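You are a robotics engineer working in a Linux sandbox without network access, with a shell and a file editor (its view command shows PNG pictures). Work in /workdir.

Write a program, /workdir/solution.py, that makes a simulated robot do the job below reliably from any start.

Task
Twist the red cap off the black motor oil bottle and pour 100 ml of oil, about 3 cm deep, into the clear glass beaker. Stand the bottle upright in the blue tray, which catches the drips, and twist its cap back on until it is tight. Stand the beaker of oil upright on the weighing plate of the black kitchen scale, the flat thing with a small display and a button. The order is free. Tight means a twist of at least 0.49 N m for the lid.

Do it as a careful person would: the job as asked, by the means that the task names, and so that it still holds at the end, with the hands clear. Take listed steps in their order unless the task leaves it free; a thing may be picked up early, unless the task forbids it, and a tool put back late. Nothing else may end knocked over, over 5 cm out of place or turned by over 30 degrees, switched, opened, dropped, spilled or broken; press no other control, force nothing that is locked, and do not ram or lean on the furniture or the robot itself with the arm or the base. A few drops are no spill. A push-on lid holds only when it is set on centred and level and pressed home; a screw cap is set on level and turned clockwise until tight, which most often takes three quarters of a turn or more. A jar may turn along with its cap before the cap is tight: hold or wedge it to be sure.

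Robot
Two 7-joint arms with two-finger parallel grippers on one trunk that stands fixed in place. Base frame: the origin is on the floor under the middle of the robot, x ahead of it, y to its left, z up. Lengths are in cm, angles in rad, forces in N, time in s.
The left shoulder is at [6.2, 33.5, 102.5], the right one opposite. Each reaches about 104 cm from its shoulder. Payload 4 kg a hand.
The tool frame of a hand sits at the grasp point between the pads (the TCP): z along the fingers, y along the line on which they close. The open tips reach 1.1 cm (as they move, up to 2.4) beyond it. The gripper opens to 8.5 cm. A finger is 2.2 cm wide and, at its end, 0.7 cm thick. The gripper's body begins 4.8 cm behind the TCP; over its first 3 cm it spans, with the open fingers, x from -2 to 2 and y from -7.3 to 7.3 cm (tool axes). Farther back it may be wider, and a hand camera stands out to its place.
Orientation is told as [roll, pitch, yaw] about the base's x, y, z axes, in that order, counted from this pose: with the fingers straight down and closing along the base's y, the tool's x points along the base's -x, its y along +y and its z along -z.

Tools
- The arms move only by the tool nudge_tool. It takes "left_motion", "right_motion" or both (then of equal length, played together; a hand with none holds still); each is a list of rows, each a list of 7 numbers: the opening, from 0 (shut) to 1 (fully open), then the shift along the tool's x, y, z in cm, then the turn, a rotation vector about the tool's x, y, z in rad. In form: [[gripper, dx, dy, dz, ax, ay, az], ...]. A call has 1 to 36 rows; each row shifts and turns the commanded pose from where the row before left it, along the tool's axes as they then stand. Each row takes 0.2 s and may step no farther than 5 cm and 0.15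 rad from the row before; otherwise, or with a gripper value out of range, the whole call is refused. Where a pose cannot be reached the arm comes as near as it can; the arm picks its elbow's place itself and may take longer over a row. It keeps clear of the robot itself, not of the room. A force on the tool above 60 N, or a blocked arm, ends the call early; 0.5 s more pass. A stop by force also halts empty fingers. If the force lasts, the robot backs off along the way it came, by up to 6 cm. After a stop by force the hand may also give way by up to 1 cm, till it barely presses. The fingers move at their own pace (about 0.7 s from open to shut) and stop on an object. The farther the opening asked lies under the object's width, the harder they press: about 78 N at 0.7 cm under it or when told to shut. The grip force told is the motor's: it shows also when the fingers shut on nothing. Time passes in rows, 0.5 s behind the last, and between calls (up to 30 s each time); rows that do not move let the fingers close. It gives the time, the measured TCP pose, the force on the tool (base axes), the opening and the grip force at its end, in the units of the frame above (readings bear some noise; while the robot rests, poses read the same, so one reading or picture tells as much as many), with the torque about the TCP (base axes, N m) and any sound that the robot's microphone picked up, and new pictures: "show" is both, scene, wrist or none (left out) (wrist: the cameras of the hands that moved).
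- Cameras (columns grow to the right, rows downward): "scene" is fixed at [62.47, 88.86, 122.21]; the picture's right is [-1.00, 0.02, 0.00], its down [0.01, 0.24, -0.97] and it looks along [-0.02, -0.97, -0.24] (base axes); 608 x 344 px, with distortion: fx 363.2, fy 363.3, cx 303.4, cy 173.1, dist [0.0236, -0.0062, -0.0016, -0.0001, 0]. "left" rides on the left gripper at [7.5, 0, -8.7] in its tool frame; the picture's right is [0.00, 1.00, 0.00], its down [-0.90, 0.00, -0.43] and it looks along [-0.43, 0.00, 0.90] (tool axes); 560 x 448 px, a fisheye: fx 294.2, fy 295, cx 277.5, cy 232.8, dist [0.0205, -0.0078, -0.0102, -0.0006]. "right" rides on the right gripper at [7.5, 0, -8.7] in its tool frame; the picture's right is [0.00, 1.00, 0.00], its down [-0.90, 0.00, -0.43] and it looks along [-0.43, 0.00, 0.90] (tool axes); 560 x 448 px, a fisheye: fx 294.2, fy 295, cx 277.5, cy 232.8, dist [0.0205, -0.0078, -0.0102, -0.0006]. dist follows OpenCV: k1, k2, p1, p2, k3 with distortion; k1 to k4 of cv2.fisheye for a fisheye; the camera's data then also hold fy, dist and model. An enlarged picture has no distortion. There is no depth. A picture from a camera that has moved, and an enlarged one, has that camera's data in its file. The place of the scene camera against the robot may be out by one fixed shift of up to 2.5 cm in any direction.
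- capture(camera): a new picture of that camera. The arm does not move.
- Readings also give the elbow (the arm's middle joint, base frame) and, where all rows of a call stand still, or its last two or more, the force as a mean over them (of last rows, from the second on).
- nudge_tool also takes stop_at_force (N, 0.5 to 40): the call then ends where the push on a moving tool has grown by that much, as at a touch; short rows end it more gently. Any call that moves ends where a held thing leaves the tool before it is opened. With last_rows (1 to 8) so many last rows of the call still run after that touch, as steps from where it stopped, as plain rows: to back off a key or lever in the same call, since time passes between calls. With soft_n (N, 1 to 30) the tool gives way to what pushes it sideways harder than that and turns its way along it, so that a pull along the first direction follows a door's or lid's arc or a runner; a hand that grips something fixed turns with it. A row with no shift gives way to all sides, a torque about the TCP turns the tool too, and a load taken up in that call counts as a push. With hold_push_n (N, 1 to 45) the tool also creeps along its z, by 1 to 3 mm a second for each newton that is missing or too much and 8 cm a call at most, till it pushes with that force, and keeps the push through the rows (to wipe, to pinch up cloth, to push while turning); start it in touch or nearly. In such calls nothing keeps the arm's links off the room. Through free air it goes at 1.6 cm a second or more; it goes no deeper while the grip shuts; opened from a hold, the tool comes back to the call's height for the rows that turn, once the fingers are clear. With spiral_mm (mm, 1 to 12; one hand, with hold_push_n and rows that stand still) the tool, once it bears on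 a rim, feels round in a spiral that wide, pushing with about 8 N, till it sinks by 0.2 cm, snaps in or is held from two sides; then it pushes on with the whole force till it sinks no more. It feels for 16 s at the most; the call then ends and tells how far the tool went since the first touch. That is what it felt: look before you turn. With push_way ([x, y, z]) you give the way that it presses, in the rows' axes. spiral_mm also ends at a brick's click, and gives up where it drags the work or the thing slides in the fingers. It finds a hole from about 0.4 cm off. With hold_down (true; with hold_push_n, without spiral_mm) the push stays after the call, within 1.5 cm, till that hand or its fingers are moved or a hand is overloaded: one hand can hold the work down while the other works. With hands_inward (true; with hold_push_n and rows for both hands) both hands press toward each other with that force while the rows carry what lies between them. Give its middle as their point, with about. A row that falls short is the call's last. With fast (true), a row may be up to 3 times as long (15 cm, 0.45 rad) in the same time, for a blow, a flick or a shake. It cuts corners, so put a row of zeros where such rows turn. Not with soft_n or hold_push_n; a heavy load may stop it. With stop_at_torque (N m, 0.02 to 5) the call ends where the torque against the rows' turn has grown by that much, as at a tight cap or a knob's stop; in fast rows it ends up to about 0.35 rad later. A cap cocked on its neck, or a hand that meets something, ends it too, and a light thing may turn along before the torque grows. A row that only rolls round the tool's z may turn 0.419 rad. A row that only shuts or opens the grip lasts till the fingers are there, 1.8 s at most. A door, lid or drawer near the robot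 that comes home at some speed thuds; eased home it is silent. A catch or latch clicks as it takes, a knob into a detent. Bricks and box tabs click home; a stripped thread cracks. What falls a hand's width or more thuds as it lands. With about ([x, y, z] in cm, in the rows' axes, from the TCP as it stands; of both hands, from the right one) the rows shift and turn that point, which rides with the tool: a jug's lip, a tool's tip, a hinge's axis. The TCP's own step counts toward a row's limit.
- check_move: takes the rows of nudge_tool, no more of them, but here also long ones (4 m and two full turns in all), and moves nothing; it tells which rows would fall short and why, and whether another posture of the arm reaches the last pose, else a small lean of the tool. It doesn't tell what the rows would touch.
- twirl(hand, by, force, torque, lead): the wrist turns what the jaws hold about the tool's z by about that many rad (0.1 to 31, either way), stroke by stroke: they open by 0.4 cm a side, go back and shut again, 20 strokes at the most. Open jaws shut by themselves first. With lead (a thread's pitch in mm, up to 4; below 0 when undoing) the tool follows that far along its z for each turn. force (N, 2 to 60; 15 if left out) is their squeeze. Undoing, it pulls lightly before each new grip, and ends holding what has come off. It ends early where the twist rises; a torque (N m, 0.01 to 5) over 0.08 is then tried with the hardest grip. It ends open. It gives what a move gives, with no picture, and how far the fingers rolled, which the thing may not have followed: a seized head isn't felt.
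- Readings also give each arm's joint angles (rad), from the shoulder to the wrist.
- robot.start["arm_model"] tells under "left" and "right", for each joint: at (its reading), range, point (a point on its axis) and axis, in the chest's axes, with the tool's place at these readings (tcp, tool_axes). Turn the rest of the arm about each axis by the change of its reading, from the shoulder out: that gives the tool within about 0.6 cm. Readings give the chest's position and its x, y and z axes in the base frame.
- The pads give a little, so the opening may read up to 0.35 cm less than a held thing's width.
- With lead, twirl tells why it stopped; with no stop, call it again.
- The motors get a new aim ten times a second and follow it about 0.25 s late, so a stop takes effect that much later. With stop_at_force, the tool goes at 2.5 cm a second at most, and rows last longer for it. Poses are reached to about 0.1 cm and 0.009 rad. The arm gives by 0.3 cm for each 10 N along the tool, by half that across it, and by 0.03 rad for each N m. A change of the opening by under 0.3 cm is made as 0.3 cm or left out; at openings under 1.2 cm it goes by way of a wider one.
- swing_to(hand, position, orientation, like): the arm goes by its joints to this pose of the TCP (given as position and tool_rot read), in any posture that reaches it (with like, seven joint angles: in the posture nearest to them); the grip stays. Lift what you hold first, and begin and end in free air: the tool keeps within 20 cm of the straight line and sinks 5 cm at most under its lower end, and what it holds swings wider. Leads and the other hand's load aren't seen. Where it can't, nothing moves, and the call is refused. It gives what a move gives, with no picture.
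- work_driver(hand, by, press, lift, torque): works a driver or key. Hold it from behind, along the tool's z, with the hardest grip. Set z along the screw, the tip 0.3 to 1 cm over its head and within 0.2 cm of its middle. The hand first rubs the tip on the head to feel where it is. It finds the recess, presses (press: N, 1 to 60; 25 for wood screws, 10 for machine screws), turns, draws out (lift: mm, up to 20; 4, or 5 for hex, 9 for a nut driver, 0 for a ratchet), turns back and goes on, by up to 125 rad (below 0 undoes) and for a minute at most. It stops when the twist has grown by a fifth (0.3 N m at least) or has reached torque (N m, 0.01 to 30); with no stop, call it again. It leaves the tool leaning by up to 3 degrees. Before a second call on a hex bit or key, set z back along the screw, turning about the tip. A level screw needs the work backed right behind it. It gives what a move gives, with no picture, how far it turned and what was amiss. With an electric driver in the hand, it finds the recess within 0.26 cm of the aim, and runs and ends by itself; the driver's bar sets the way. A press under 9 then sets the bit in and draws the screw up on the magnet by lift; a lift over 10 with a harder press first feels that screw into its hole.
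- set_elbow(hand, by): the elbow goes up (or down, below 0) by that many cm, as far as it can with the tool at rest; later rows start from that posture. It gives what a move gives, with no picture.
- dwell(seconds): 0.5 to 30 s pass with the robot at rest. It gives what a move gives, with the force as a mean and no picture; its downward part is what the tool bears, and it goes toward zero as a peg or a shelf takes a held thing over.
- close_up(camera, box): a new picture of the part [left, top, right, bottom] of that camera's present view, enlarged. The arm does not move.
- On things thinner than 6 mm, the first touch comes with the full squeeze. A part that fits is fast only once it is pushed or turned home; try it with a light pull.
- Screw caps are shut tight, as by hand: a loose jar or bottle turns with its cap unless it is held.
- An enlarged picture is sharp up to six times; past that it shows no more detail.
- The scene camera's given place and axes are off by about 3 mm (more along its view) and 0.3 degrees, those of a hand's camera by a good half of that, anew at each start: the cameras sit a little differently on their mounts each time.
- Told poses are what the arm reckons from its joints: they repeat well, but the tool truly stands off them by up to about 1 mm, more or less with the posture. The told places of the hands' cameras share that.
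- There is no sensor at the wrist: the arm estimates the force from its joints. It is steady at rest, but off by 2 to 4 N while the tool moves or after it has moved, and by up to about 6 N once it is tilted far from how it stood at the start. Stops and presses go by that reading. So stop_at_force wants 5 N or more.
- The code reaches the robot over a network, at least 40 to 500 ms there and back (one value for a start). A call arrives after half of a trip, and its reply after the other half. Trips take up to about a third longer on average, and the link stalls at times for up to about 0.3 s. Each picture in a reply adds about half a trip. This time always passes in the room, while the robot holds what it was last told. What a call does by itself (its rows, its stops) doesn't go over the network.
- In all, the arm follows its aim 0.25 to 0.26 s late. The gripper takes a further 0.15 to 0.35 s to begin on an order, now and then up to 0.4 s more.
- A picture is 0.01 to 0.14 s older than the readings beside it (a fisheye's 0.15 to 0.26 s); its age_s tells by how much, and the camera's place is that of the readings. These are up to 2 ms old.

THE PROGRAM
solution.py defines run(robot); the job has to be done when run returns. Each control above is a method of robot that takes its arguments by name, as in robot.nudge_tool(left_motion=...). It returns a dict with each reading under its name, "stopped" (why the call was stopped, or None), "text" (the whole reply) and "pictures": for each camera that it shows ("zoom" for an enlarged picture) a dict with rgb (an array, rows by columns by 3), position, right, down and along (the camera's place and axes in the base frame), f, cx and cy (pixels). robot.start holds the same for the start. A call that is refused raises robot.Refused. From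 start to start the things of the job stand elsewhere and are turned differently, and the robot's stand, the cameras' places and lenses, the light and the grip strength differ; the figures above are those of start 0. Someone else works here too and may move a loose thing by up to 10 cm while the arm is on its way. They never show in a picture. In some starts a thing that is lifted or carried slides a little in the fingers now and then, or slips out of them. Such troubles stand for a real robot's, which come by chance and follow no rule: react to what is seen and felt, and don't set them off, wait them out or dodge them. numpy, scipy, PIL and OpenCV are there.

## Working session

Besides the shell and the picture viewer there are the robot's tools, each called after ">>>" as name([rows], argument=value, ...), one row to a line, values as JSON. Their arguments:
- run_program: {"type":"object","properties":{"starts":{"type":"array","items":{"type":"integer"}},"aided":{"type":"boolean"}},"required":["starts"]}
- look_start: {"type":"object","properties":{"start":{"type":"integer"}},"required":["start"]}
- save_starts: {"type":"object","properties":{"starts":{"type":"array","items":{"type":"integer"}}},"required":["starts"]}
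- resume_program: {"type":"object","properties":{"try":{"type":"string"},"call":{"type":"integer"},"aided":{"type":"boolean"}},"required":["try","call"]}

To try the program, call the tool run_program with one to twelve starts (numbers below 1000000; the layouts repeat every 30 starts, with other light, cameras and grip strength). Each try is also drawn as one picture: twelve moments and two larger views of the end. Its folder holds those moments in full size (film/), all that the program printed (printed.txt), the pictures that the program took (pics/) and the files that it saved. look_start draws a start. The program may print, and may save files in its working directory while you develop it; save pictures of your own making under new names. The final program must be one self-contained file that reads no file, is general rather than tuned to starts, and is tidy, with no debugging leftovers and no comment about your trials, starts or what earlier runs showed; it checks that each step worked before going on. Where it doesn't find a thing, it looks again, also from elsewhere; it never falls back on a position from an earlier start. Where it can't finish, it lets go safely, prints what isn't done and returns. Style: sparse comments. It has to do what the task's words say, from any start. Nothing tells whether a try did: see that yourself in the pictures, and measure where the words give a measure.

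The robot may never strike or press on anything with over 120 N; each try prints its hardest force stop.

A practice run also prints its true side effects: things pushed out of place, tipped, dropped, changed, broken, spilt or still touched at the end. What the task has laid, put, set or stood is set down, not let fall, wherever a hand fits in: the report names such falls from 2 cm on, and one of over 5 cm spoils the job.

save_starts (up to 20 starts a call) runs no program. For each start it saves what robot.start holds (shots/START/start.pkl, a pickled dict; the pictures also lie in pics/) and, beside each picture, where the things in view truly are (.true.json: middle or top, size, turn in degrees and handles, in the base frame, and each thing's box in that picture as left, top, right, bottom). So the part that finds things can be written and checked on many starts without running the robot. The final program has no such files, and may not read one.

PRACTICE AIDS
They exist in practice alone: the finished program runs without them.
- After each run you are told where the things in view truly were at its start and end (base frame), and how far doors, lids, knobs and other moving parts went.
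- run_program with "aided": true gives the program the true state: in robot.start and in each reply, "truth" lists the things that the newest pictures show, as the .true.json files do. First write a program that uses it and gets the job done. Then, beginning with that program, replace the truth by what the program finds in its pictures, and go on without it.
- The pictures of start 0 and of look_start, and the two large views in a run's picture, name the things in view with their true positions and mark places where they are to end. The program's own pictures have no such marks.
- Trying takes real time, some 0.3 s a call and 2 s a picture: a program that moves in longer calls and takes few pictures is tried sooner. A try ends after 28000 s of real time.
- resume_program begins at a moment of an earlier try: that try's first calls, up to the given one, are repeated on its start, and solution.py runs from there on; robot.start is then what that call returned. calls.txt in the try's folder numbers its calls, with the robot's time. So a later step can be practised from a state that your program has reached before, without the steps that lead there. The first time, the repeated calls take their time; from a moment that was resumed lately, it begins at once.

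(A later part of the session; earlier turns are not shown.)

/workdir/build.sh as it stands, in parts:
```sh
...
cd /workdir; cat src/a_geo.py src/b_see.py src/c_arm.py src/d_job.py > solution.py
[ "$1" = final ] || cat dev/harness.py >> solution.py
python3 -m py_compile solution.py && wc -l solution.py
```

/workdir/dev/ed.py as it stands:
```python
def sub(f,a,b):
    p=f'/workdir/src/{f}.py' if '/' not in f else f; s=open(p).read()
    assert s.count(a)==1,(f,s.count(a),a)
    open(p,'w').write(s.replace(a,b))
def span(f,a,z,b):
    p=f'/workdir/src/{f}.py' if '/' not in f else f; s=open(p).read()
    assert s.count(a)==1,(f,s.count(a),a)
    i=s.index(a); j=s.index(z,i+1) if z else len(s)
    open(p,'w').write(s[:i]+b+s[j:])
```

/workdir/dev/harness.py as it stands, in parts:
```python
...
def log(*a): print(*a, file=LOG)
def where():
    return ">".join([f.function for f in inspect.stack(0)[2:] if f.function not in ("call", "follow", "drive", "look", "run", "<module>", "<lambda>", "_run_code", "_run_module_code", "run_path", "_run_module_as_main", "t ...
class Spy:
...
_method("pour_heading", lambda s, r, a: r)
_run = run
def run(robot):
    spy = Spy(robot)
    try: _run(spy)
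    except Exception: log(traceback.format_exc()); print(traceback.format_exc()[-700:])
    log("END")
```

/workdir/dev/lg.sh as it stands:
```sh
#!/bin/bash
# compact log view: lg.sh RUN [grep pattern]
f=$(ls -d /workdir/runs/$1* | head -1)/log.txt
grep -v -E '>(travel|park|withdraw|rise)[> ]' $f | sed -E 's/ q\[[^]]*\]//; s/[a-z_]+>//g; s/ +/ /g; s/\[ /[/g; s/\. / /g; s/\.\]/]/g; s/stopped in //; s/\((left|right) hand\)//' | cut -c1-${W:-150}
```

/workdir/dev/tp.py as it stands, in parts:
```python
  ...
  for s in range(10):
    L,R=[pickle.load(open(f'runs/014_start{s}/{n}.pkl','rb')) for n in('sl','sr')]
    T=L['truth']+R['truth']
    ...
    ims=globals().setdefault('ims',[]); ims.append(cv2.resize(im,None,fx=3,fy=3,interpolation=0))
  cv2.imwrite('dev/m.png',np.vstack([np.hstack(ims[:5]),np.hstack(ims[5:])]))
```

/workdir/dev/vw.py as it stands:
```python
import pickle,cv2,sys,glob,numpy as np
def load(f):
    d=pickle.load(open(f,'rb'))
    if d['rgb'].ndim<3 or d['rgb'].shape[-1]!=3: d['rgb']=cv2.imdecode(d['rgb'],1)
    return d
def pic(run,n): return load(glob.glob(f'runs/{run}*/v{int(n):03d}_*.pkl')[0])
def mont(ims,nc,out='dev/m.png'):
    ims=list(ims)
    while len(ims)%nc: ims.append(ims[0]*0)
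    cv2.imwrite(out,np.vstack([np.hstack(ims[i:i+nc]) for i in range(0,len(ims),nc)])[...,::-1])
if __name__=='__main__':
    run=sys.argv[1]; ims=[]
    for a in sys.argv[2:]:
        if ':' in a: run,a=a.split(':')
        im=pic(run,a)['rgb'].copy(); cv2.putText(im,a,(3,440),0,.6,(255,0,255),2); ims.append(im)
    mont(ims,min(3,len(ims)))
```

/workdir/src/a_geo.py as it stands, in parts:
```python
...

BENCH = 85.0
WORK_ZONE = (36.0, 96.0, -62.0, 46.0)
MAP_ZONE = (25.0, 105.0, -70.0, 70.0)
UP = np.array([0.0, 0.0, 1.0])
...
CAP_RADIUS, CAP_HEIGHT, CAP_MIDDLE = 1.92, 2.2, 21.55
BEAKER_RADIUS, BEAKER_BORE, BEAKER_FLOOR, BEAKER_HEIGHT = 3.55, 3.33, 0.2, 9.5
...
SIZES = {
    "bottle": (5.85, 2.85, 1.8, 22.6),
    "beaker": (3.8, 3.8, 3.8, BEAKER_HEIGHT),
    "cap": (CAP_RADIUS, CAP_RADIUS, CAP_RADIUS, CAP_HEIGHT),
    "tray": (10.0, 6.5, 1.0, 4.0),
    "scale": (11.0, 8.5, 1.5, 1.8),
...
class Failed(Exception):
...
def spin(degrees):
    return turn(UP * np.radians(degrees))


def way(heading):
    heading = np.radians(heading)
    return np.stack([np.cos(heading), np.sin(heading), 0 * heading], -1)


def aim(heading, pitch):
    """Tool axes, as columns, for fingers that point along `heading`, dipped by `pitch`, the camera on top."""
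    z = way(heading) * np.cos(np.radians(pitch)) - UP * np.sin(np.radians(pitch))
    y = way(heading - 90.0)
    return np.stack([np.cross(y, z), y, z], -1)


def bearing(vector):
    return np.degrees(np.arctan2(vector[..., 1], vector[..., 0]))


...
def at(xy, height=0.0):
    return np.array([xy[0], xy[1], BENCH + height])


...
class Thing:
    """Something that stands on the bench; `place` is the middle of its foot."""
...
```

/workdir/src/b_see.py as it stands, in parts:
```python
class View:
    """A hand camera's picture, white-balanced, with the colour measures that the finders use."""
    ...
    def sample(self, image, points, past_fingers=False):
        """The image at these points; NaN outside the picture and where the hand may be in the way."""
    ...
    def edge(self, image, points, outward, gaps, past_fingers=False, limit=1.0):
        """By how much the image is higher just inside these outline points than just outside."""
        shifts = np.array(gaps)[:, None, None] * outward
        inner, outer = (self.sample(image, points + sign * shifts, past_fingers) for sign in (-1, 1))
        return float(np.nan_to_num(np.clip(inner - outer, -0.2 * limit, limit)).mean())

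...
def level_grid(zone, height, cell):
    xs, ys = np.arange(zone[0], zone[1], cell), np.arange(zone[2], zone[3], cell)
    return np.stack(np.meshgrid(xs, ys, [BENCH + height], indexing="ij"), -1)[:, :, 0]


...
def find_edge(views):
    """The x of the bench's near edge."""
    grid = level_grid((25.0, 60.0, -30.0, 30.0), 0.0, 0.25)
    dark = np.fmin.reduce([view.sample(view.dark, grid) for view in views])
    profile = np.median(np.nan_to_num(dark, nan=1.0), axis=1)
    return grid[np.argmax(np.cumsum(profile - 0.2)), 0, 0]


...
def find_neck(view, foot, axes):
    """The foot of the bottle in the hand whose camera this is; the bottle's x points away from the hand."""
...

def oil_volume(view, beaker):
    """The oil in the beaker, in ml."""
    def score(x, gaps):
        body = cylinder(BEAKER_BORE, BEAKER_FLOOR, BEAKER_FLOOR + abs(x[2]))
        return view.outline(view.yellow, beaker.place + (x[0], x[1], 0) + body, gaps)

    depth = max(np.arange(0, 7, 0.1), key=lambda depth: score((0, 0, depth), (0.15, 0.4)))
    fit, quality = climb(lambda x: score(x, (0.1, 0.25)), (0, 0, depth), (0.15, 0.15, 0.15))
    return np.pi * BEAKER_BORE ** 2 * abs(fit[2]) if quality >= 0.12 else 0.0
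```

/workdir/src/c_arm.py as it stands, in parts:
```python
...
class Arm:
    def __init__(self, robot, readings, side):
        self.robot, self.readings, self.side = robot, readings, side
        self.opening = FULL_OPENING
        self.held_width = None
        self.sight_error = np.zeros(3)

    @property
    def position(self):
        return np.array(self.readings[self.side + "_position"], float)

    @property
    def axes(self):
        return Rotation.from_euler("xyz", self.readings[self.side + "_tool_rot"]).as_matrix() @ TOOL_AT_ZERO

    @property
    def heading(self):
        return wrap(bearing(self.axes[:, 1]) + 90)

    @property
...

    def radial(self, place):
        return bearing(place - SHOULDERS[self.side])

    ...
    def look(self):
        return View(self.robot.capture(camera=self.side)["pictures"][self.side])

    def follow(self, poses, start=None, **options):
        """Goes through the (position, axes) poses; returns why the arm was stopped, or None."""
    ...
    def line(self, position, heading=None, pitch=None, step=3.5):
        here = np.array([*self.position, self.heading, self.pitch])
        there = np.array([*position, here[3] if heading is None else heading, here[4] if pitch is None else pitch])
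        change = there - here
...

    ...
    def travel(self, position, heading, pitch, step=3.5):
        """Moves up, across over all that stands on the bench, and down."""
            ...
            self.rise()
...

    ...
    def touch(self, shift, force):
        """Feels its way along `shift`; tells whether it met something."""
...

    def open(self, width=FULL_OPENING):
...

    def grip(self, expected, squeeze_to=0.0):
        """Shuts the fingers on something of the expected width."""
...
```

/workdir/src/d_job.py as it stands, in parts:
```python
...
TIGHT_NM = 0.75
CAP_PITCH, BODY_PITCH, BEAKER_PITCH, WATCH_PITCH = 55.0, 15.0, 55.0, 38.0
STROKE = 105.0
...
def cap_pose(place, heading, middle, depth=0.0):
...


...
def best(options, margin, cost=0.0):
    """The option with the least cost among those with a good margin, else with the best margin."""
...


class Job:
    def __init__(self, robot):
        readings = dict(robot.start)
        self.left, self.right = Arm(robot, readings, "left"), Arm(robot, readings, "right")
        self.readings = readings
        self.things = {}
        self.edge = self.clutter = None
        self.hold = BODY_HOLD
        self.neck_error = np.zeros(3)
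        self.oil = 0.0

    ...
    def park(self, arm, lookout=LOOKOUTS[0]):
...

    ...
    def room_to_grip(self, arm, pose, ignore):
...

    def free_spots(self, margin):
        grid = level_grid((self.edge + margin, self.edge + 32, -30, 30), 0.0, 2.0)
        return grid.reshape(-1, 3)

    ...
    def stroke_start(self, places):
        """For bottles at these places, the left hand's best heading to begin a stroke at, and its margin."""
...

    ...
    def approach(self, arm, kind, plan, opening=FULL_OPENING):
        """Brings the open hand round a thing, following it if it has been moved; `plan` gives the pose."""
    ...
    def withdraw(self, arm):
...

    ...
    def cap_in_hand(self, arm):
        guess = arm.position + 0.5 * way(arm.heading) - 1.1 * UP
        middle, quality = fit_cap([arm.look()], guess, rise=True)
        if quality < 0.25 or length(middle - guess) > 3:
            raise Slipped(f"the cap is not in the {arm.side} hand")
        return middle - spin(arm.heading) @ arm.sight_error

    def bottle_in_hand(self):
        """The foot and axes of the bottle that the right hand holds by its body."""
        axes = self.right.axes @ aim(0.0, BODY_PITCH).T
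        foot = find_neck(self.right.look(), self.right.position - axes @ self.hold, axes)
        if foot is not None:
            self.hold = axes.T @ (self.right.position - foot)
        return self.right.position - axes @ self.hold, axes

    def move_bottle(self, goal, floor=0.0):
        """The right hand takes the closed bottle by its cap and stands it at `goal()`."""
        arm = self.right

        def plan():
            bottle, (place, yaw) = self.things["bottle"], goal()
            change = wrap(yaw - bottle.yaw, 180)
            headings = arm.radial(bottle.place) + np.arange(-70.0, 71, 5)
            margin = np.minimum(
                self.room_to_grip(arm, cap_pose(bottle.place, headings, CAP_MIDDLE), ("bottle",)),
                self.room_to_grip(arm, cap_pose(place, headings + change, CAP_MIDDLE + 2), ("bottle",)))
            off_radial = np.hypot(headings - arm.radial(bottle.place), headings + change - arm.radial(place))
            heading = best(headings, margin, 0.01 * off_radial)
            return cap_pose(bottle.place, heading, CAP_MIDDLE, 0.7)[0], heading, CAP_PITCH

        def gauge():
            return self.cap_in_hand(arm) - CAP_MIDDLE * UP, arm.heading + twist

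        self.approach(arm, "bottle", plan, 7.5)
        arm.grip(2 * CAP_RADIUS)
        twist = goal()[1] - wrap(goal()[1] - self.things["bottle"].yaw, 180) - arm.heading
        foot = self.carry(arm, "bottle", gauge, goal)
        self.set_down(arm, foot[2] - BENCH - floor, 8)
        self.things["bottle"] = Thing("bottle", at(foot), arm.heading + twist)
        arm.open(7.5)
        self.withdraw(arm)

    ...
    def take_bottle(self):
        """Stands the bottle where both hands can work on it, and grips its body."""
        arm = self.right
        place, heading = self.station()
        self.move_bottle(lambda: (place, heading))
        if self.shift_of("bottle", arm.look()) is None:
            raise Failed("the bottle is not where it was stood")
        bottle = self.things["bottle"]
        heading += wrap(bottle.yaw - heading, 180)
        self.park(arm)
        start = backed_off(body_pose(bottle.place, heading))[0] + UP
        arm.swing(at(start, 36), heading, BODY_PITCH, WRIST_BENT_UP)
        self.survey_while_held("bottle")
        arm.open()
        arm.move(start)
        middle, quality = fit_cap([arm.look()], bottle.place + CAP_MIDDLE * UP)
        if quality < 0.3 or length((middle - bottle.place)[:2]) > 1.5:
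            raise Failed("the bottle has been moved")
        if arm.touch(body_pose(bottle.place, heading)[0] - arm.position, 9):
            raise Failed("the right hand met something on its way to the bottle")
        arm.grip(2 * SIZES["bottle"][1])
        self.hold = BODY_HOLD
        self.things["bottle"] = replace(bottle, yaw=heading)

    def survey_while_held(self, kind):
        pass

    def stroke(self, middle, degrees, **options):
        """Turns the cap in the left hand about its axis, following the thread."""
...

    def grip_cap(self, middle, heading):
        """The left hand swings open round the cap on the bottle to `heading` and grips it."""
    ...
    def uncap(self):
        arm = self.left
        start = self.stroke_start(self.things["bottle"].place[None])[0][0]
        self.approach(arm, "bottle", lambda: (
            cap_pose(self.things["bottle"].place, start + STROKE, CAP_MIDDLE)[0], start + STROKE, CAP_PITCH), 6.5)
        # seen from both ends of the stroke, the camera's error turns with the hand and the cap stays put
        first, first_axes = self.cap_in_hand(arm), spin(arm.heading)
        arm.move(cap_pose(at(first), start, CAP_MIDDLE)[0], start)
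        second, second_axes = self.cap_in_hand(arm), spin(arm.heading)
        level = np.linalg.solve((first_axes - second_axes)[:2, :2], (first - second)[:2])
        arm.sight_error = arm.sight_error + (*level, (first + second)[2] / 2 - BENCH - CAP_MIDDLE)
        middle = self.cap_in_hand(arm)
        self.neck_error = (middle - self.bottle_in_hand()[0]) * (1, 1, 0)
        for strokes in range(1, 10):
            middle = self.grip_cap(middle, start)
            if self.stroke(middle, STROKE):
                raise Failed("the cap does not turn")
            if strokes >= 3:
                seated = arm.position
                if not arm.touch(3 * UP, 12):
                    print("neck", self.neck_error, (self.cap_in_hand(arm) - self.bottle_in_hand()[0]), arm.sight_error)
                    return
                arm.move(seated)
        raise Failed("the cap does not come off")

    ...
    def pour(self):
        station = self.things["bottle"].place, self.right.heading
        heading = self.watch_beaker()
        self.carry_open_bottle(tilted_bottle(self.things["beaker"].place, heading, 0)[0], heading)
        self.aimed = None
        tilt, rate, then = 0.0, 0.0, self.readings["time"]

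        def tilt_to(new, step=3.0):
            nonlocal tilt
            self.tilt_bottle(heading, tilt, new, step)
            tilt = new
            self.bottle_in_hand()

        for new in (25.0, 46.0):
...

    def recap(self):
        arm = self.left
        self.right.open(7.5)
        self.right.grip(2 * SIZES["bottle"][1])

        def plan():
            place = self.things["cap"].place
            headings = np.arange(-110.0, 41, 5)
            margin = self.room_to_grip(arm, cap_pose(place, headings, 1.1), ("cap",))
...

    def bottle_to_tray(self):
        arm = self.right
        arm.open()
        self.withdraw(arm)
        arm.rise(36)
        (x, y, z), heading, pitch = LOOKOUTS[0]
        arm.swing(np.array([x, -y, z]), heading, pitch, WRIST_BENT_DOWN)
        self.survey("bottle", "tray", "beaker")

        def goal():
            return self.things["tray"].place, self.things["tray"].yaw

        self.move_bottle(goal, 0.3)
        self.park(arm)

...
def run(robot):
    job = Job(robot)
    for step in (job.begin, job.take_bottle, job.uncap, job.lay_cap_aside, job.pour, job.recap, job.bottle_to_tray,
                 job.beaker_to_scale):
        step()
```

```bash
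cd /workdir && cat > dev/ortho.py <<'E'
import sys; sys.path.insert(0,'dev')
from tp import *
ims=[]
for s in range(8):
    L,R=[pickle.load(open(f'runs/014_start{s}/{n}.pkl','rb')) for n in('sl','sr')]
    V=[View(L),View(R)]; e=find_edge(V)
    g=level_grid((e-3,e+47,-60,60),0.0,0.15*2)
    ch=[np.stack([v.sample(v.picture['rgb'][...,c].astype(np.float32),g) for c in range(3)],-1) for v in V]
    im=np.where((g[...,1:2]>0)&~np.isnan(ch[0])|np.isnan(ch[1]),ch[0],ch[1])
    im=np.nan_to_num(im).astype(np.uint8)[::-1,::-1].copy()
    im=cv2.resize(im,None,fx=2,fy=2)
    for d in (10,20,30): cv2.line(im,(0,int((47-d)/.15)),(30,int((47-d)/.15)),(255,0,255),1)
    cv2.putText(im,f'{s} e{e:.0f}',(3,20),0,.6,(255,0,255),2); ims.append(im)
cv2.imwrite('dev/m.png',np.vstack([np.hstack(ims[i:i+2]) for i in range(0,8,2)])[...,::-1])
E
python3 dev/ortho.py
```

```text
(no output)
```

View /workdir/dev/m.png

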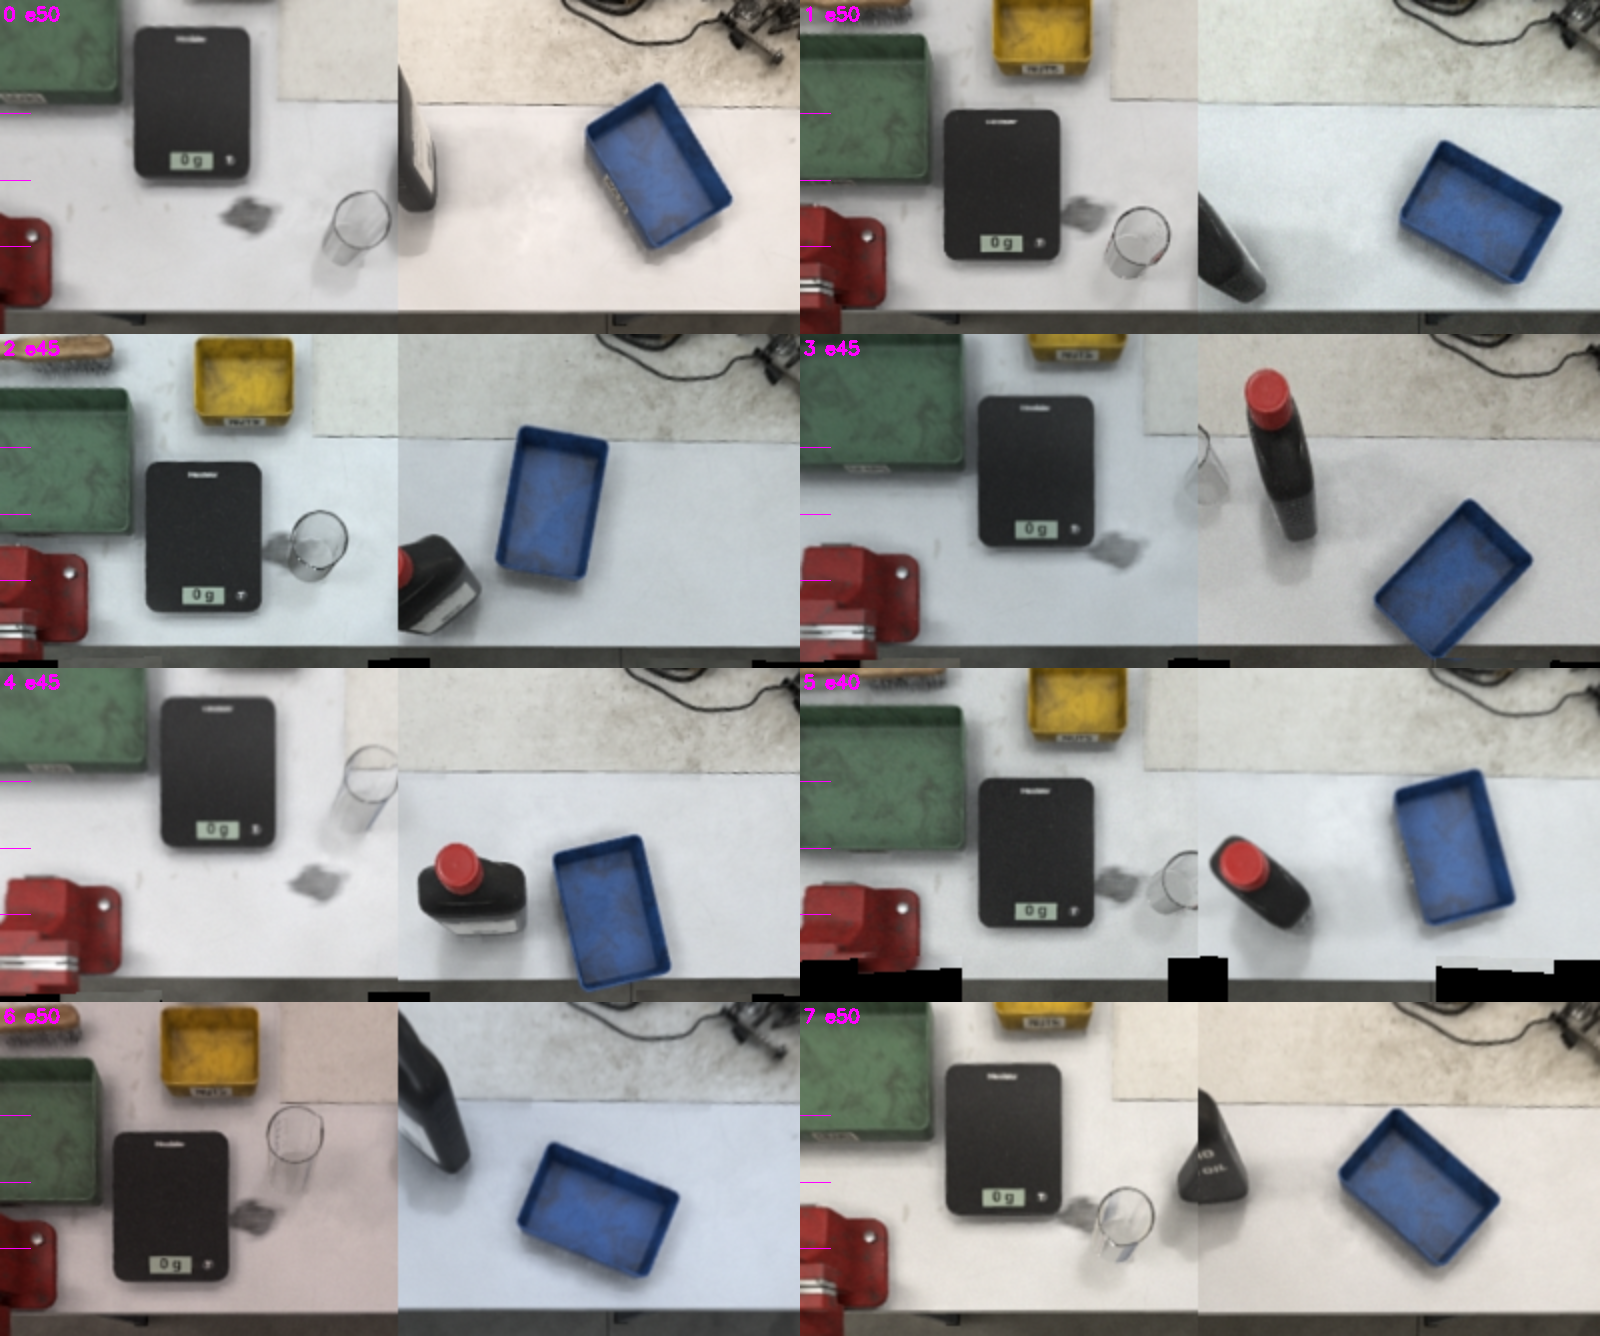

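```bash
cd /workdir/dev && cat ed.py && python3 - <<'E'
from ed import *
J='../src/d_job.py'; B='../src/b_see.py'; A='../src/a_geo.py'
sub(A,'BENCH = 85.0\n','BENCH = 85.0\nBARE_DEPTH = 30.0\n')
sub(J,'self.edge + 32, -30, 30)','self.edge + BARE_DEPTH - margin, -30, 30)')
s=open(B).read(); i=s.index('def oil_volume')
s=s[:i]+'''def oil_volume(view, beaker):
    """The oil in the beaker, in ml, by the height of its surface's far edge."""
    outward = way(bearing(beaker.place - view.eye) + np.linspace(-65, 65, 27))
    wall = beaker.place + BEAKER_BORE * outward + BEAKER_FLOOR * UP
    depths = np.arange(0, 7.5, 0.02)
    scores = [view.edge(view.yellow, wall + depth * UP, outward, (0.1, 0.2, 0.3)) for depth in depths]
    return np.pi * BEAKER_BORE ** 2 * depths[np.argmax(scores)] if max(scores) >= 0.12 else 0.0

'''
open(B,'w').write(s)
sub(J,'        self.neck_error = np.zeros(3)\n','        self.aimed = None\n')
sub(J,'''        return self.right.position - axes @ self.hold, axes

    def move''','''        return self.right.position - axes @ self.hold, axes

    def move''')
span(J,'    def bottle_in_hand','    def move_bottle','''    def bottle_in_hand(self):
        """The foot and axes of the bottle that the right hand holds by its body."""
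        arm = self.right
        axes = arm.axes @ aim(0.0, BODY_PITCH).T
        foot = find_neck(arm.look(), arm.position - axes @ self.hold, axes)
        if foot is not None:
            self.hold = axes.T @ (arm.position - foot) + arm.sight_error
        return arm.position - axes @ self.hold, axes

    def neck_place(self):
        return at(np.median([self.bottle_in_hand()[0] for _ in range(3)], axis=0))

''')
sub(J,'        return middle - spin(arm.heading) @ arm.sight_error','        return middle - spin(arm.heading) @ arm.sight_error')
sub(J,'        self.neck_error = (middle - self.bottle_in_hand()[0]) * (1, 1, 0)\n','')
sub(J,'''                    print("neck", self.neck_error, (self.cap_in_hand(arm) - self.bottle_in_hand()[0]), arm.sight_error)
''','''                    self.right.sight_error = spin(-self.right.heading) @ (self.neck_place() - at(middle))
''')
sub(J,'        self.survey_while_held("bottle")\n','')
sub(J,'''    def survey_while_held(self, kind):
        pass

''','')
span(J,'    def recap(self)','    def bottle_to_tray','''    def take_cap(self):
        arm = self.left

        def plan():
            place = self.things["cap"].place
            headings = np.arange(-110.0, 41, 5)
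            margin = self.room_to_grip(arm, cap_pose(place, headings, 1.1), ("cap",))
            heading = best(headings, margin, 0.01 * np.abs(headings - arm.radial(place)))
            return cap_pose(place, heading, 1.2)[0], heading, CAP_PITCH

        self.approach(arm, "cap", plan, 6.5)
        arm.grip(2 * CAP_RADIUS)
        del self.things["cap"]

    def seat_cap(self, heading):
        """Sets the cap in the left hand on the neck, feeling round for it if it lands on the rim."""
        arm = self.left
        neck = self.things["bottle"].place
        arm.travel(cap_pose(neck, heading, CAP_MIDDLE + 4.5)[0], heading, CAP_PITCH, 2.5)
        for offset in ((0, 0), (0.4, 0), (-0.4, 0), (0, 0.4), (0, -0.4), (0, 0)):
            above = self.neck_place() + spin(self.right.heading) @ (*offset, CAP_MIDDLE + 3)
            for _ in range(2):
                arm.move(arm.position + above - self.cap_in_hand(arm), heading, CAP_PITCH, 1.0)
            top = arm.position
            arm.touch(-3.5 * UP, 7)
            if top[2] - arm.position[2] < 2.1:
                arm.follow([(arm.position, arm.axes)] * 2, hold_push_n=10, spiral_mm=4, push_way=arm.downward)
            middle = self.cap_in_hand(arm)
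            if top[2] - arm.position[2] > 2.1 and middle[2] < BENCH + CAP_MIDDLE + 1:
                return middle
            arm.move(top, step=1.0)
        raise Failed("the cap does not go on the neck")

    def recap(self):
        arm = self.left
        self.right.open(7.5)
        self.right.grip(2 * SIZES["bottle"][1])
        self.take_cap()
        self.things["bottle"] = Thing("bottle", self.neck_place(), self.right.heading)
        start = self.stroke_start(self.things["bottle"].place[None])[0][0] + STROKE
        middle = self.seat_cap(start)
        turned = 0.0
        for _ in range(10):
            middle = self.grip_cap(middle, start)
            stopped = self.stroke(middle, -STROKE, hold_push_n=8, push_way=arm.downward, stop_at_torque=TIGHT_NM)
            turned += start - arm.heading
            if stopped and start - arm.heading < 25 and turned > 150:
                break
        else:
            raise Failed("the cap does not come tight")
        arm.open(6.5)
        self.withdraw(arm)
        self.park(arm)

''')
C='../src/c_arm.py'
sub(C,'''    def radial(self''','''    @property
    def downward(self):
        return (-self.axes[2]).tolist()

    def radial(self''')
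sub(J,'''    for step in (job.begin, job.take_bottle, job.uncap, job.lay_cap_aside, job.pour, job.recap, job.bottle_to_tray,
                 job.beaker_to_scale):
        step()''','''    for step in STEPS:
        getattr(job, step)()
STEPS = ["begin", "take_bottle", "uncap", "lay_cap_aside", "pour", "recap", "bottle_to_tray", "beaker_to_scale"]''')
H='harness.py'
sub(H,'_run = run\n','''import os, json
def _keep(name):
    f = getattr(Job, name)
    def traced(s, *a, **k):
        if RESUME and not s.__dict__.get("resumed"):
            if name != RESUME["step"]: return
            d = pickle.load(open(glob.glob(f"/workdir/runs/{RESUME['run']}*/state_{name}.pkl")[0], "rb"))
            for k2 in ("left", "right"): getattr(s, k2).__dict__.update(d.pop(k2))
            s.readings.update(d.pop("readings")); s.left.robot.n = d.pop("n"); s.left.robot.state.update(s.readings)
            s.things = {k2: Thing(*v) for k2, v in d.pop("things").items()}; s.__dict__.update(d); s.resumed = True
        d = {k2: v for k2, v in s.__dict__.items() if k2 not in ("left", "right", "readings", "things", "robot")}
        d.update({k2: {a2: v for a2, v in getattr(s, k2).__dict__.items() if a2 not in ("robot", "readings")} for k2 in ("left", "right")})
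        d.update(readings={k2: v for k2, v in s.readings.items() if k2 not in ("pictures", "arm_model", "truth")}, n=s.left.robot.n, things={k2: (v.kind, v.place, v.yaw) for k2, v in s.things.items()})
        if not os.path.exists(f"state_{name}.pkl"): pickle.dump(d, open(f"state_{name}.pkl", "wb"))
        log(f"== {name} after call {s.left.robot.n}")
        return f(s, *a, **k)
    setattr(Job, name, traced)
import glob
RESUME = json.load(open("/workdir/dev/resume.json")) if os.path.exists("/workdir/dev/resume.json") else None
for _s in STEPS: _keep(_s)
_run = run
''')
sub(H,'    spy = Spy(robot)\n','    global RESUME\n    spy = Spy(robot)\n    if robot.start.get("time", 0) < 1 and "arm_model" in robot.start: RESUME = None\n')
E
cd .. && ./build.sh && python3 -c "import ast;ast.parse(open('solution.py').read())"; head -5 runs/017_start0/calls.txt; tail -3 runs/017_start0/calls.txt
```

```text
def sub(f,a,b):
    p=f'/workdir/src/{f}.py' if '/' not in f else f; s=open(p).read()
    assert s.count(a)==1,(f,s.count(a),a)
    open(p,'w').write(s.replace(a,b))
def span(f,a,z,b):
    p=f'/workdir/src/{f}.py' if '/' not in f else f; s=open(p).read()
    assert s.count(a)==1,(f,s.count(a),a)
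    i=s.index(a); j=s.index(z,i+1) if z else len(s)
    open(p,'w').write(s[:i]+b+s[j:])
1134 solution.py
1 9.5 s swing_to
2 18.8 s swing_to
3 19.6 s nudge_tool
4 20.4 s nudge_tool
5 20.5 s capture
241 308.7 s nudge_tool
242 310.9 s nudge_tool
243 313.6 s nudge_toolTraceback (most recent call last):
  File "<stdin>", line 112, in <module>
  File "/workdir/dev/ed.py", line 2, in sub
    p=f'/workdir/src/{f}.py' if '/' not in f else f; s=open(p).read()
                                                       ~~~~^^^
FileNotFoundError: [Errno 2] No such file or directory: '/workdir/src/harness.py.py'
```

>>> run_program(starts=[0], aided=true)

```text
start 0: the program ran to its end; ended at 255 s after 237 calls; force stops 0; side effects: spilled 186 ml or g; oil bottle is still touched; something was spilt; picture: runs/018_start0/film.png
truly, at the start (base frame, cm): motor oil bottle middle [70.5, -3.1, 96.1], turned -178.0 degrees; lab beaker middle [60.2, 7.7, 89.7], turned 157.0 degrees; bolt tray top [69.9, -37.9, 85.4], turned -149.0 degrees; kitchen scale pan top [81.8, 30.4, 86.8], turned -90.0 degrees; lid middle [70.5, -3.1, 106.5], turned -178.0 degrees
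truly, at the end (base frame, cm): motor oil bottle middle [64.4, -1.7, 96.3], turned -156.0 degrees; lab beaker middle [60.2, 7.7, 89.7], turned 157.0 degrees; kitchen scale pan top [81.8, 30.4, 86.8], turned -90.0 degrees; lid middle [54.0, 16.0, 86.1], turned 160.0 degrees; kitchen scale tare button middle [71.4, 24.9, 86.9], slid to -0.0 (shut 0.0, open 0.2); kitchen scale middle [80.0, 30.4, 85.9], turned -90.0 degrees; vice jaw middle [51.5, 60.0, 92.0], slid to 0.0 (shut 0.0, open 8.0); blue bolt tray middle [69.9, -37.9, 87.1], turned -149.0 degrees
truly, parts that move: kitchen scale tare button slides from 0 (shut) to 2 (open) mm: -0 at the start, -0 to -0 on the way, -0 at the end; vice jaw slides from 0 (shut) to 80 (open) mm: 0 at the start, 0 to 0 on the way, 0 at the end; vice screw bar turns from 0 (shut) to 200 (open) degrees: 0 at the start, 0 to 0 on the way, 0 at the end
 1132, in run
    try: _run(spy)
         ~~~~^^^^^
  File "solution.py", line 1072, in run
    getattr(job, step)()
    ~~~~~~~~~~~~~~~~~~^^
  File "solution.py", line 968, in pour
    tilt_to(new, 4.0)
    ~~~~~~~^^^^^^^^^^
  File "solution.py", line 940, in tilt_to
    self.tilt_bottle(heading, tilt, new, step)
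    ~~~~~~~~~~~~~~~~^^^^^^^^^^^^^^^^^^^^^^^^^^
  File "solution.py", line 928, in tilt_bottle
    self.right.drive(poses, start=self.aimed)
    ~~~~~~~~~~~~~~~~^^^^^^^^^^^^^^^^^^^^^^^^^
  File "solution.py", line 480, in drive
    raise Failed(f"the {self.side} arm did not get through: {stopped or 'out of reach'}")
<run_path>.Failed: the right arm did not get through: out of reach
```

View /workdir/runs/018_start0/film.png

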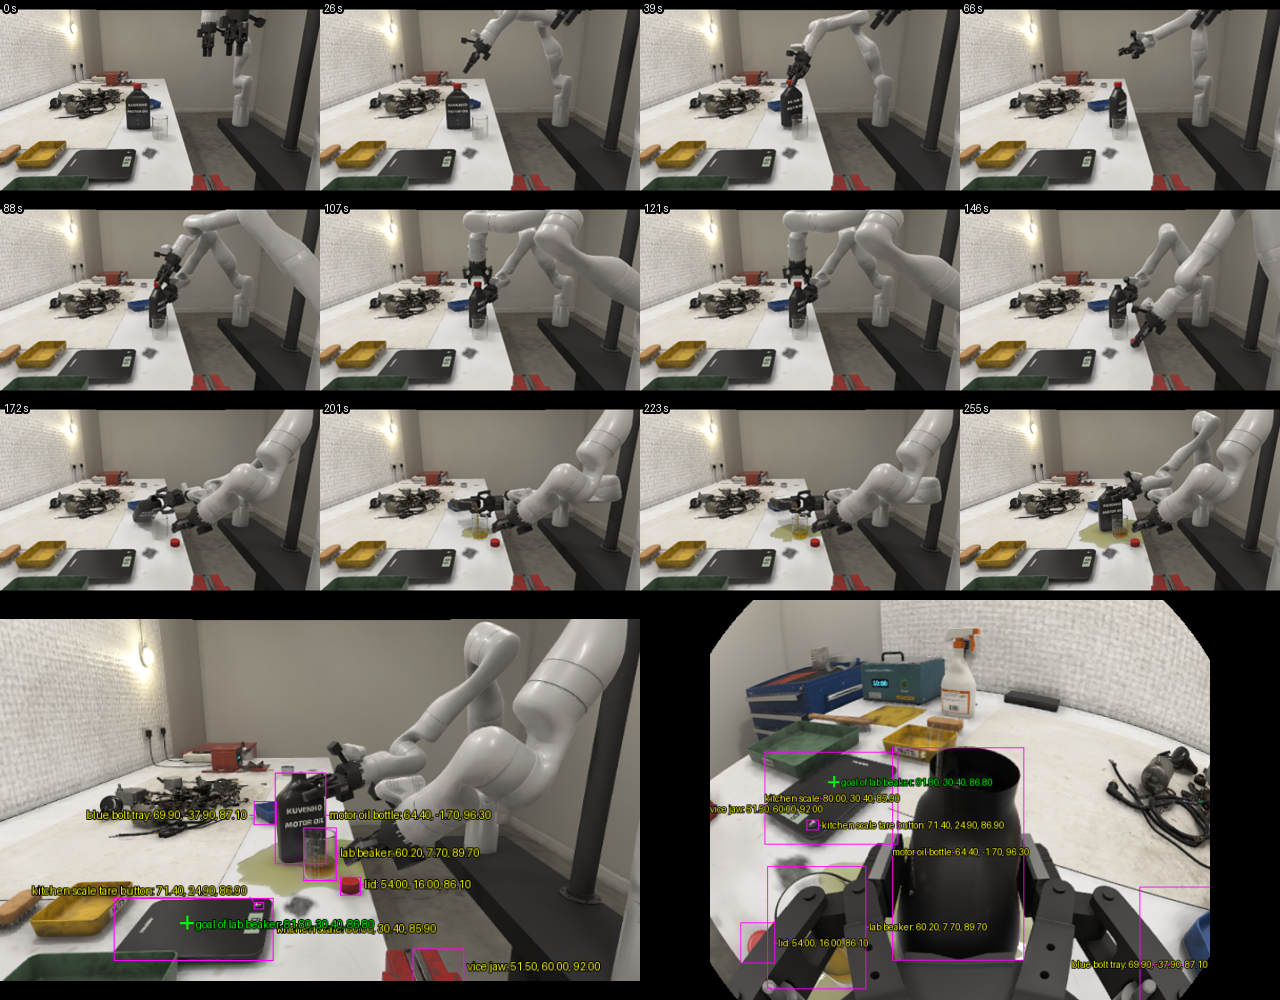

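```bash
cd /workdir && W=150 dev/lg.sh 018 | sed -n '/watch_beaker/,$p' | grep -v "look " | awk '/tilt_bottle/{printf "\n%s ", $0; next} {printf "| %s", $0}' | sed -E 's/ T\[[^]]*\]//; s/bottle_in_hand//; s/R tilt_bottle//' | cut -c1-230 | awk 'NR<5 || NR%3==0' | head -40
```

```text
|  find beaker [60.1 7.8] yaw 0 err [-0.1 0.1]|   hold [-2.11 -0.1 12.13] err [0.02 0.06 -0.06] tilt 0.2| #77 t=159.0 R carry n15 p[62.57 -2.39 98.36] w5.76 F[2 1 -3]|  bottle_in_hand hold [-1.63 -0.23 13.27] err [-0.07 0.16 0.05]
#79 t=162.3  n9 p[61.33 1.19 101.16] w5.68 F[-0 3 -6] |   hold [-1.63 -0.23 13.27] err [0.31 -0.12 3.17] tilt 24.8|  find beaker [60.25 6.9 ] yaw 0 err [0.05 -0.8 ]
#82 t=165.2  n8 p[62.45 -1.78 99.16] w5.68 F[0 3 -13] |   hold [-1.63 -0.23 13.27] err [0.35 -0.11 3.2 ] tilt 45.9|  find beaker [60.15 7.8 ] yaw 0 err [-0.05 0.1 ]|  oil 0.0
#86 t=167.2  n1 p[62.38 -1.01 98.9 ] w5.68 F[-1 2 -10] |   hold [-1.63 -0.23 13.27] err [0.3 -0.13 3.14] tilt 48.1|  oil 0.0
#92 t=170.2  n1 p[62.55 -1.31 98.33] w5.68 F[1 2 -12] |   hold [-1.63 -0.23 13.27] err [0.34 -0.08 3.2 ] tilt 52.0|  oil 0.0
#101 t=174.8  n1 p[62.7 -1.68 97.38] w5.68 F[-0 1 -11] |   hold [-1.63 -0.23 13.27] err [0.31 -0.07 3.2 ] tilt 58.1|  oil 0.0
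#110 t=179.3  n1 p[62.75 -1.92 96.35] w5.68 F[1 3 -11] |   hold [-1.63 -0.23 13.27] err [0.3 -0.11 3.23] tilt 64.1|  oil 0.0
#119 t=183.8  n1 p[62.88 -2.08 95.61] w5.68 F[1 4 -12] |   hold [-1.63 -0.23 13.27] err [0.34 -0.07 3.21] tilt 70.0|  oil 0.0
#128 t=188.5  n1 p[62.9 -2.09 96.19] w5.68 F[-0 3 -10] |   hold [-1.63 -0.23 13.27] err [0.34 -0.15 3.25] tilt 75.9|  oil 0.0
#137 t=193.1  n1 p[62.93 -2.11 96.83] w5.68 F[-0 3 -11] |   hold [-1.63 -0.23 13.27] err [0.35 -0.14 3.21] tilt 81.9|  oil 0.0
#146 t=198.1  n1 p[62.92 -2.16 96.93] w5.68 F[-0 3 -12] |   hold [-1.63 -0.23 13.27] err [0.35 -0.06 3.2 ] tilt 84.3|  oil 18.811875659251605
#155 t=203.0  n1 p[62.87 -2.16 97.09] w5.68 F[-1 4 -9] |   hold [-1.63 -0.23 13.27] err [0.3 -0.14 3.21] tilt 85.5|  oil 220.8653549623244
#165 t=212.0  n1 p[62.95 -2.12 96.91] w5.68 F[-1 3 -10] |   hold [-1.63 -0.23 13.27] err [0.34 -0.13 3.16] tilt 83.0|  oil 43.19764040272591
#174 t=216.9  n1 p[62.89 -2.04 97.25] w5.68 F[0 1 -12] |   hold [-1.63 -0.23 13.27] err [0.32 -0.08 3.2 ] tilt 86.5|  oil 50.861737893532116
#183 t=221.3  n1 p[62.9 -2.04 97.3 ] w5.68 F[0 5 -10] |   hold [-1.63 -0.23 13.27] err [0.34 -0.15 3.19] tilt 87.7|  oil 68.97687741725588
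#192 t=225.6  n1 p[62.91 -2.07 97.25] w5.68 F[2 3 -10] |   hold [-1.63 -0.23 13.27] err [0.32 -0.14 3.16] tilt 87.1|  oil 78.7311833146456
#201 t=230.0  n1 p[62.81 -2.04 97.39] w5.68 F[-0 3 -8] |   hold [-1.63 -0.23 13.27] err [0.34 -0.13 3.19] tilt 87.6|  oil 78.03444717911778
#210 t=234.3  n1 p[62.84 -2.03 97.36] w5.68 F[-1 2 -10] |   hold [-1.63 -0.23 13.27] err [0.29 -0.14 3.22] tilt 88.1|  oil 90.57569761861885
#219 t=238.7  n1 p[62.87 -1.99 97.5 ] w5.68 F[-1 2 -9] |   hold [-1.63 -0.23 13.27] err [0.33 -0.08 3.24] tilt 89.2|  oil 91.96916988967452
#228 t=243.0  n1 p[62.9 -1.97 97.64] w5.68 F[0 4 -9] |   hold [-1.63 -0.23 13.27] err [0.37 -0.12 3.23] tilt 90.2|  oil 101.72347578706423
#237 t=254.5  n11 p[63.29 -2.43 101.48] w5.68 F[0 -1 27] | Traceback (most recent call last):|  File "solution.py", line 1132, in run|  try: _run(spy)|  ~~~~^^^^^|  File "solution.py", line 1072, in run|  getattr(job, step)()|  ~~
```

```bash
cd /workdir && grep -n -E "^#(7[3-9]|8[0-3]) " runs/018_start0/log.txt | cut -c1-260; python3 dev/vw.py 018 76 78 80 81 84 151; grep -c . runs/018_start0/printed.txt; sed -n '74,82p' runs/018_start0/calls.txt
```

```text
98:#73 t=152.2 L pour>watch_beaker>travel>move n8 p[ 51.73  22.58 114.05] w6.56 F[-1.  0. -1.] T[-0.25 -0.32  0.22] q[-0.5  0.1 -0.2  1.8 -1.   1.2  1.7]
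99:#74 t=154.1 L pour>watch_beaker>travel>move n6 p[51.72 22.41 95.4 ] w6.56 F[-1.  1.  0.] T[-0.21 -0.24  0.08] q[-0.5  0.5 -0.3  2.1 -1.2  0.8  2.3]
100:#75 look left pour>watch_beaker
102:#76 look right pour>carry_open_bottle>carry>bottle_in_hand bottle tool[-0.35 -0.05  2.26] tilt 0 yaw -119.0
104:#77 t=159.0 R pour>carry_open_bottle>carry n15 p[62.57 -2.39 98.36] w5.76 F[ 2.  1. -3.] T[ 0.13 -0.25 -0.25] q[ 1.1  0.8  0.8  2.2  0.1 -1.  -0.5]
105:#78 look right pour>carry_open_bottle>carry>bottle_in_hand bottle tool[-1.66 -0.07  2.21] tilt 0 yaw -157.0
107:#79 t=162.3 R pour>tilt_to>tilt_bottle n9 p[ 61.33   1.19 101.16] w5.68 F[-0.  3. -6.] T[ 0.02 -0.19 -0.46] q[ 1.4  0.8  1.   2.1 -0.1 -0.7 -0.2]
108:#80 look right pour>tilt_to>bottle_in_hand bottle tool[-4.77 -0.35  2.65] tilt 20 yaw -156.0
110:#81 look left pour
112:#82 t=165.2 R pour>tilt_to>tilt_bottle n8 p[62.45 -1.78 99.16] w5.68 F[  0.   3. -13.] T[ 0.4  -0.39 -0.56] q[ 1.5  1.   1.1  2.2 -0.1 -0.8 -0. ]
113:#83 look right pour>tilt_to>bottle_in_hand bottle tool[-4.81 -0.34  2.62] tilt 41 yaw -156.0
18
74 154.1 s nudge_tool
75 154.2 s capture
76 154.4 s capture
77 159.0 s nudge_tool
78 159.1 s capture
79 162.3 s nudge_tool
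80 162.5 s capture
81 162.9 s capture
82 165.2 s nudge_tool
```

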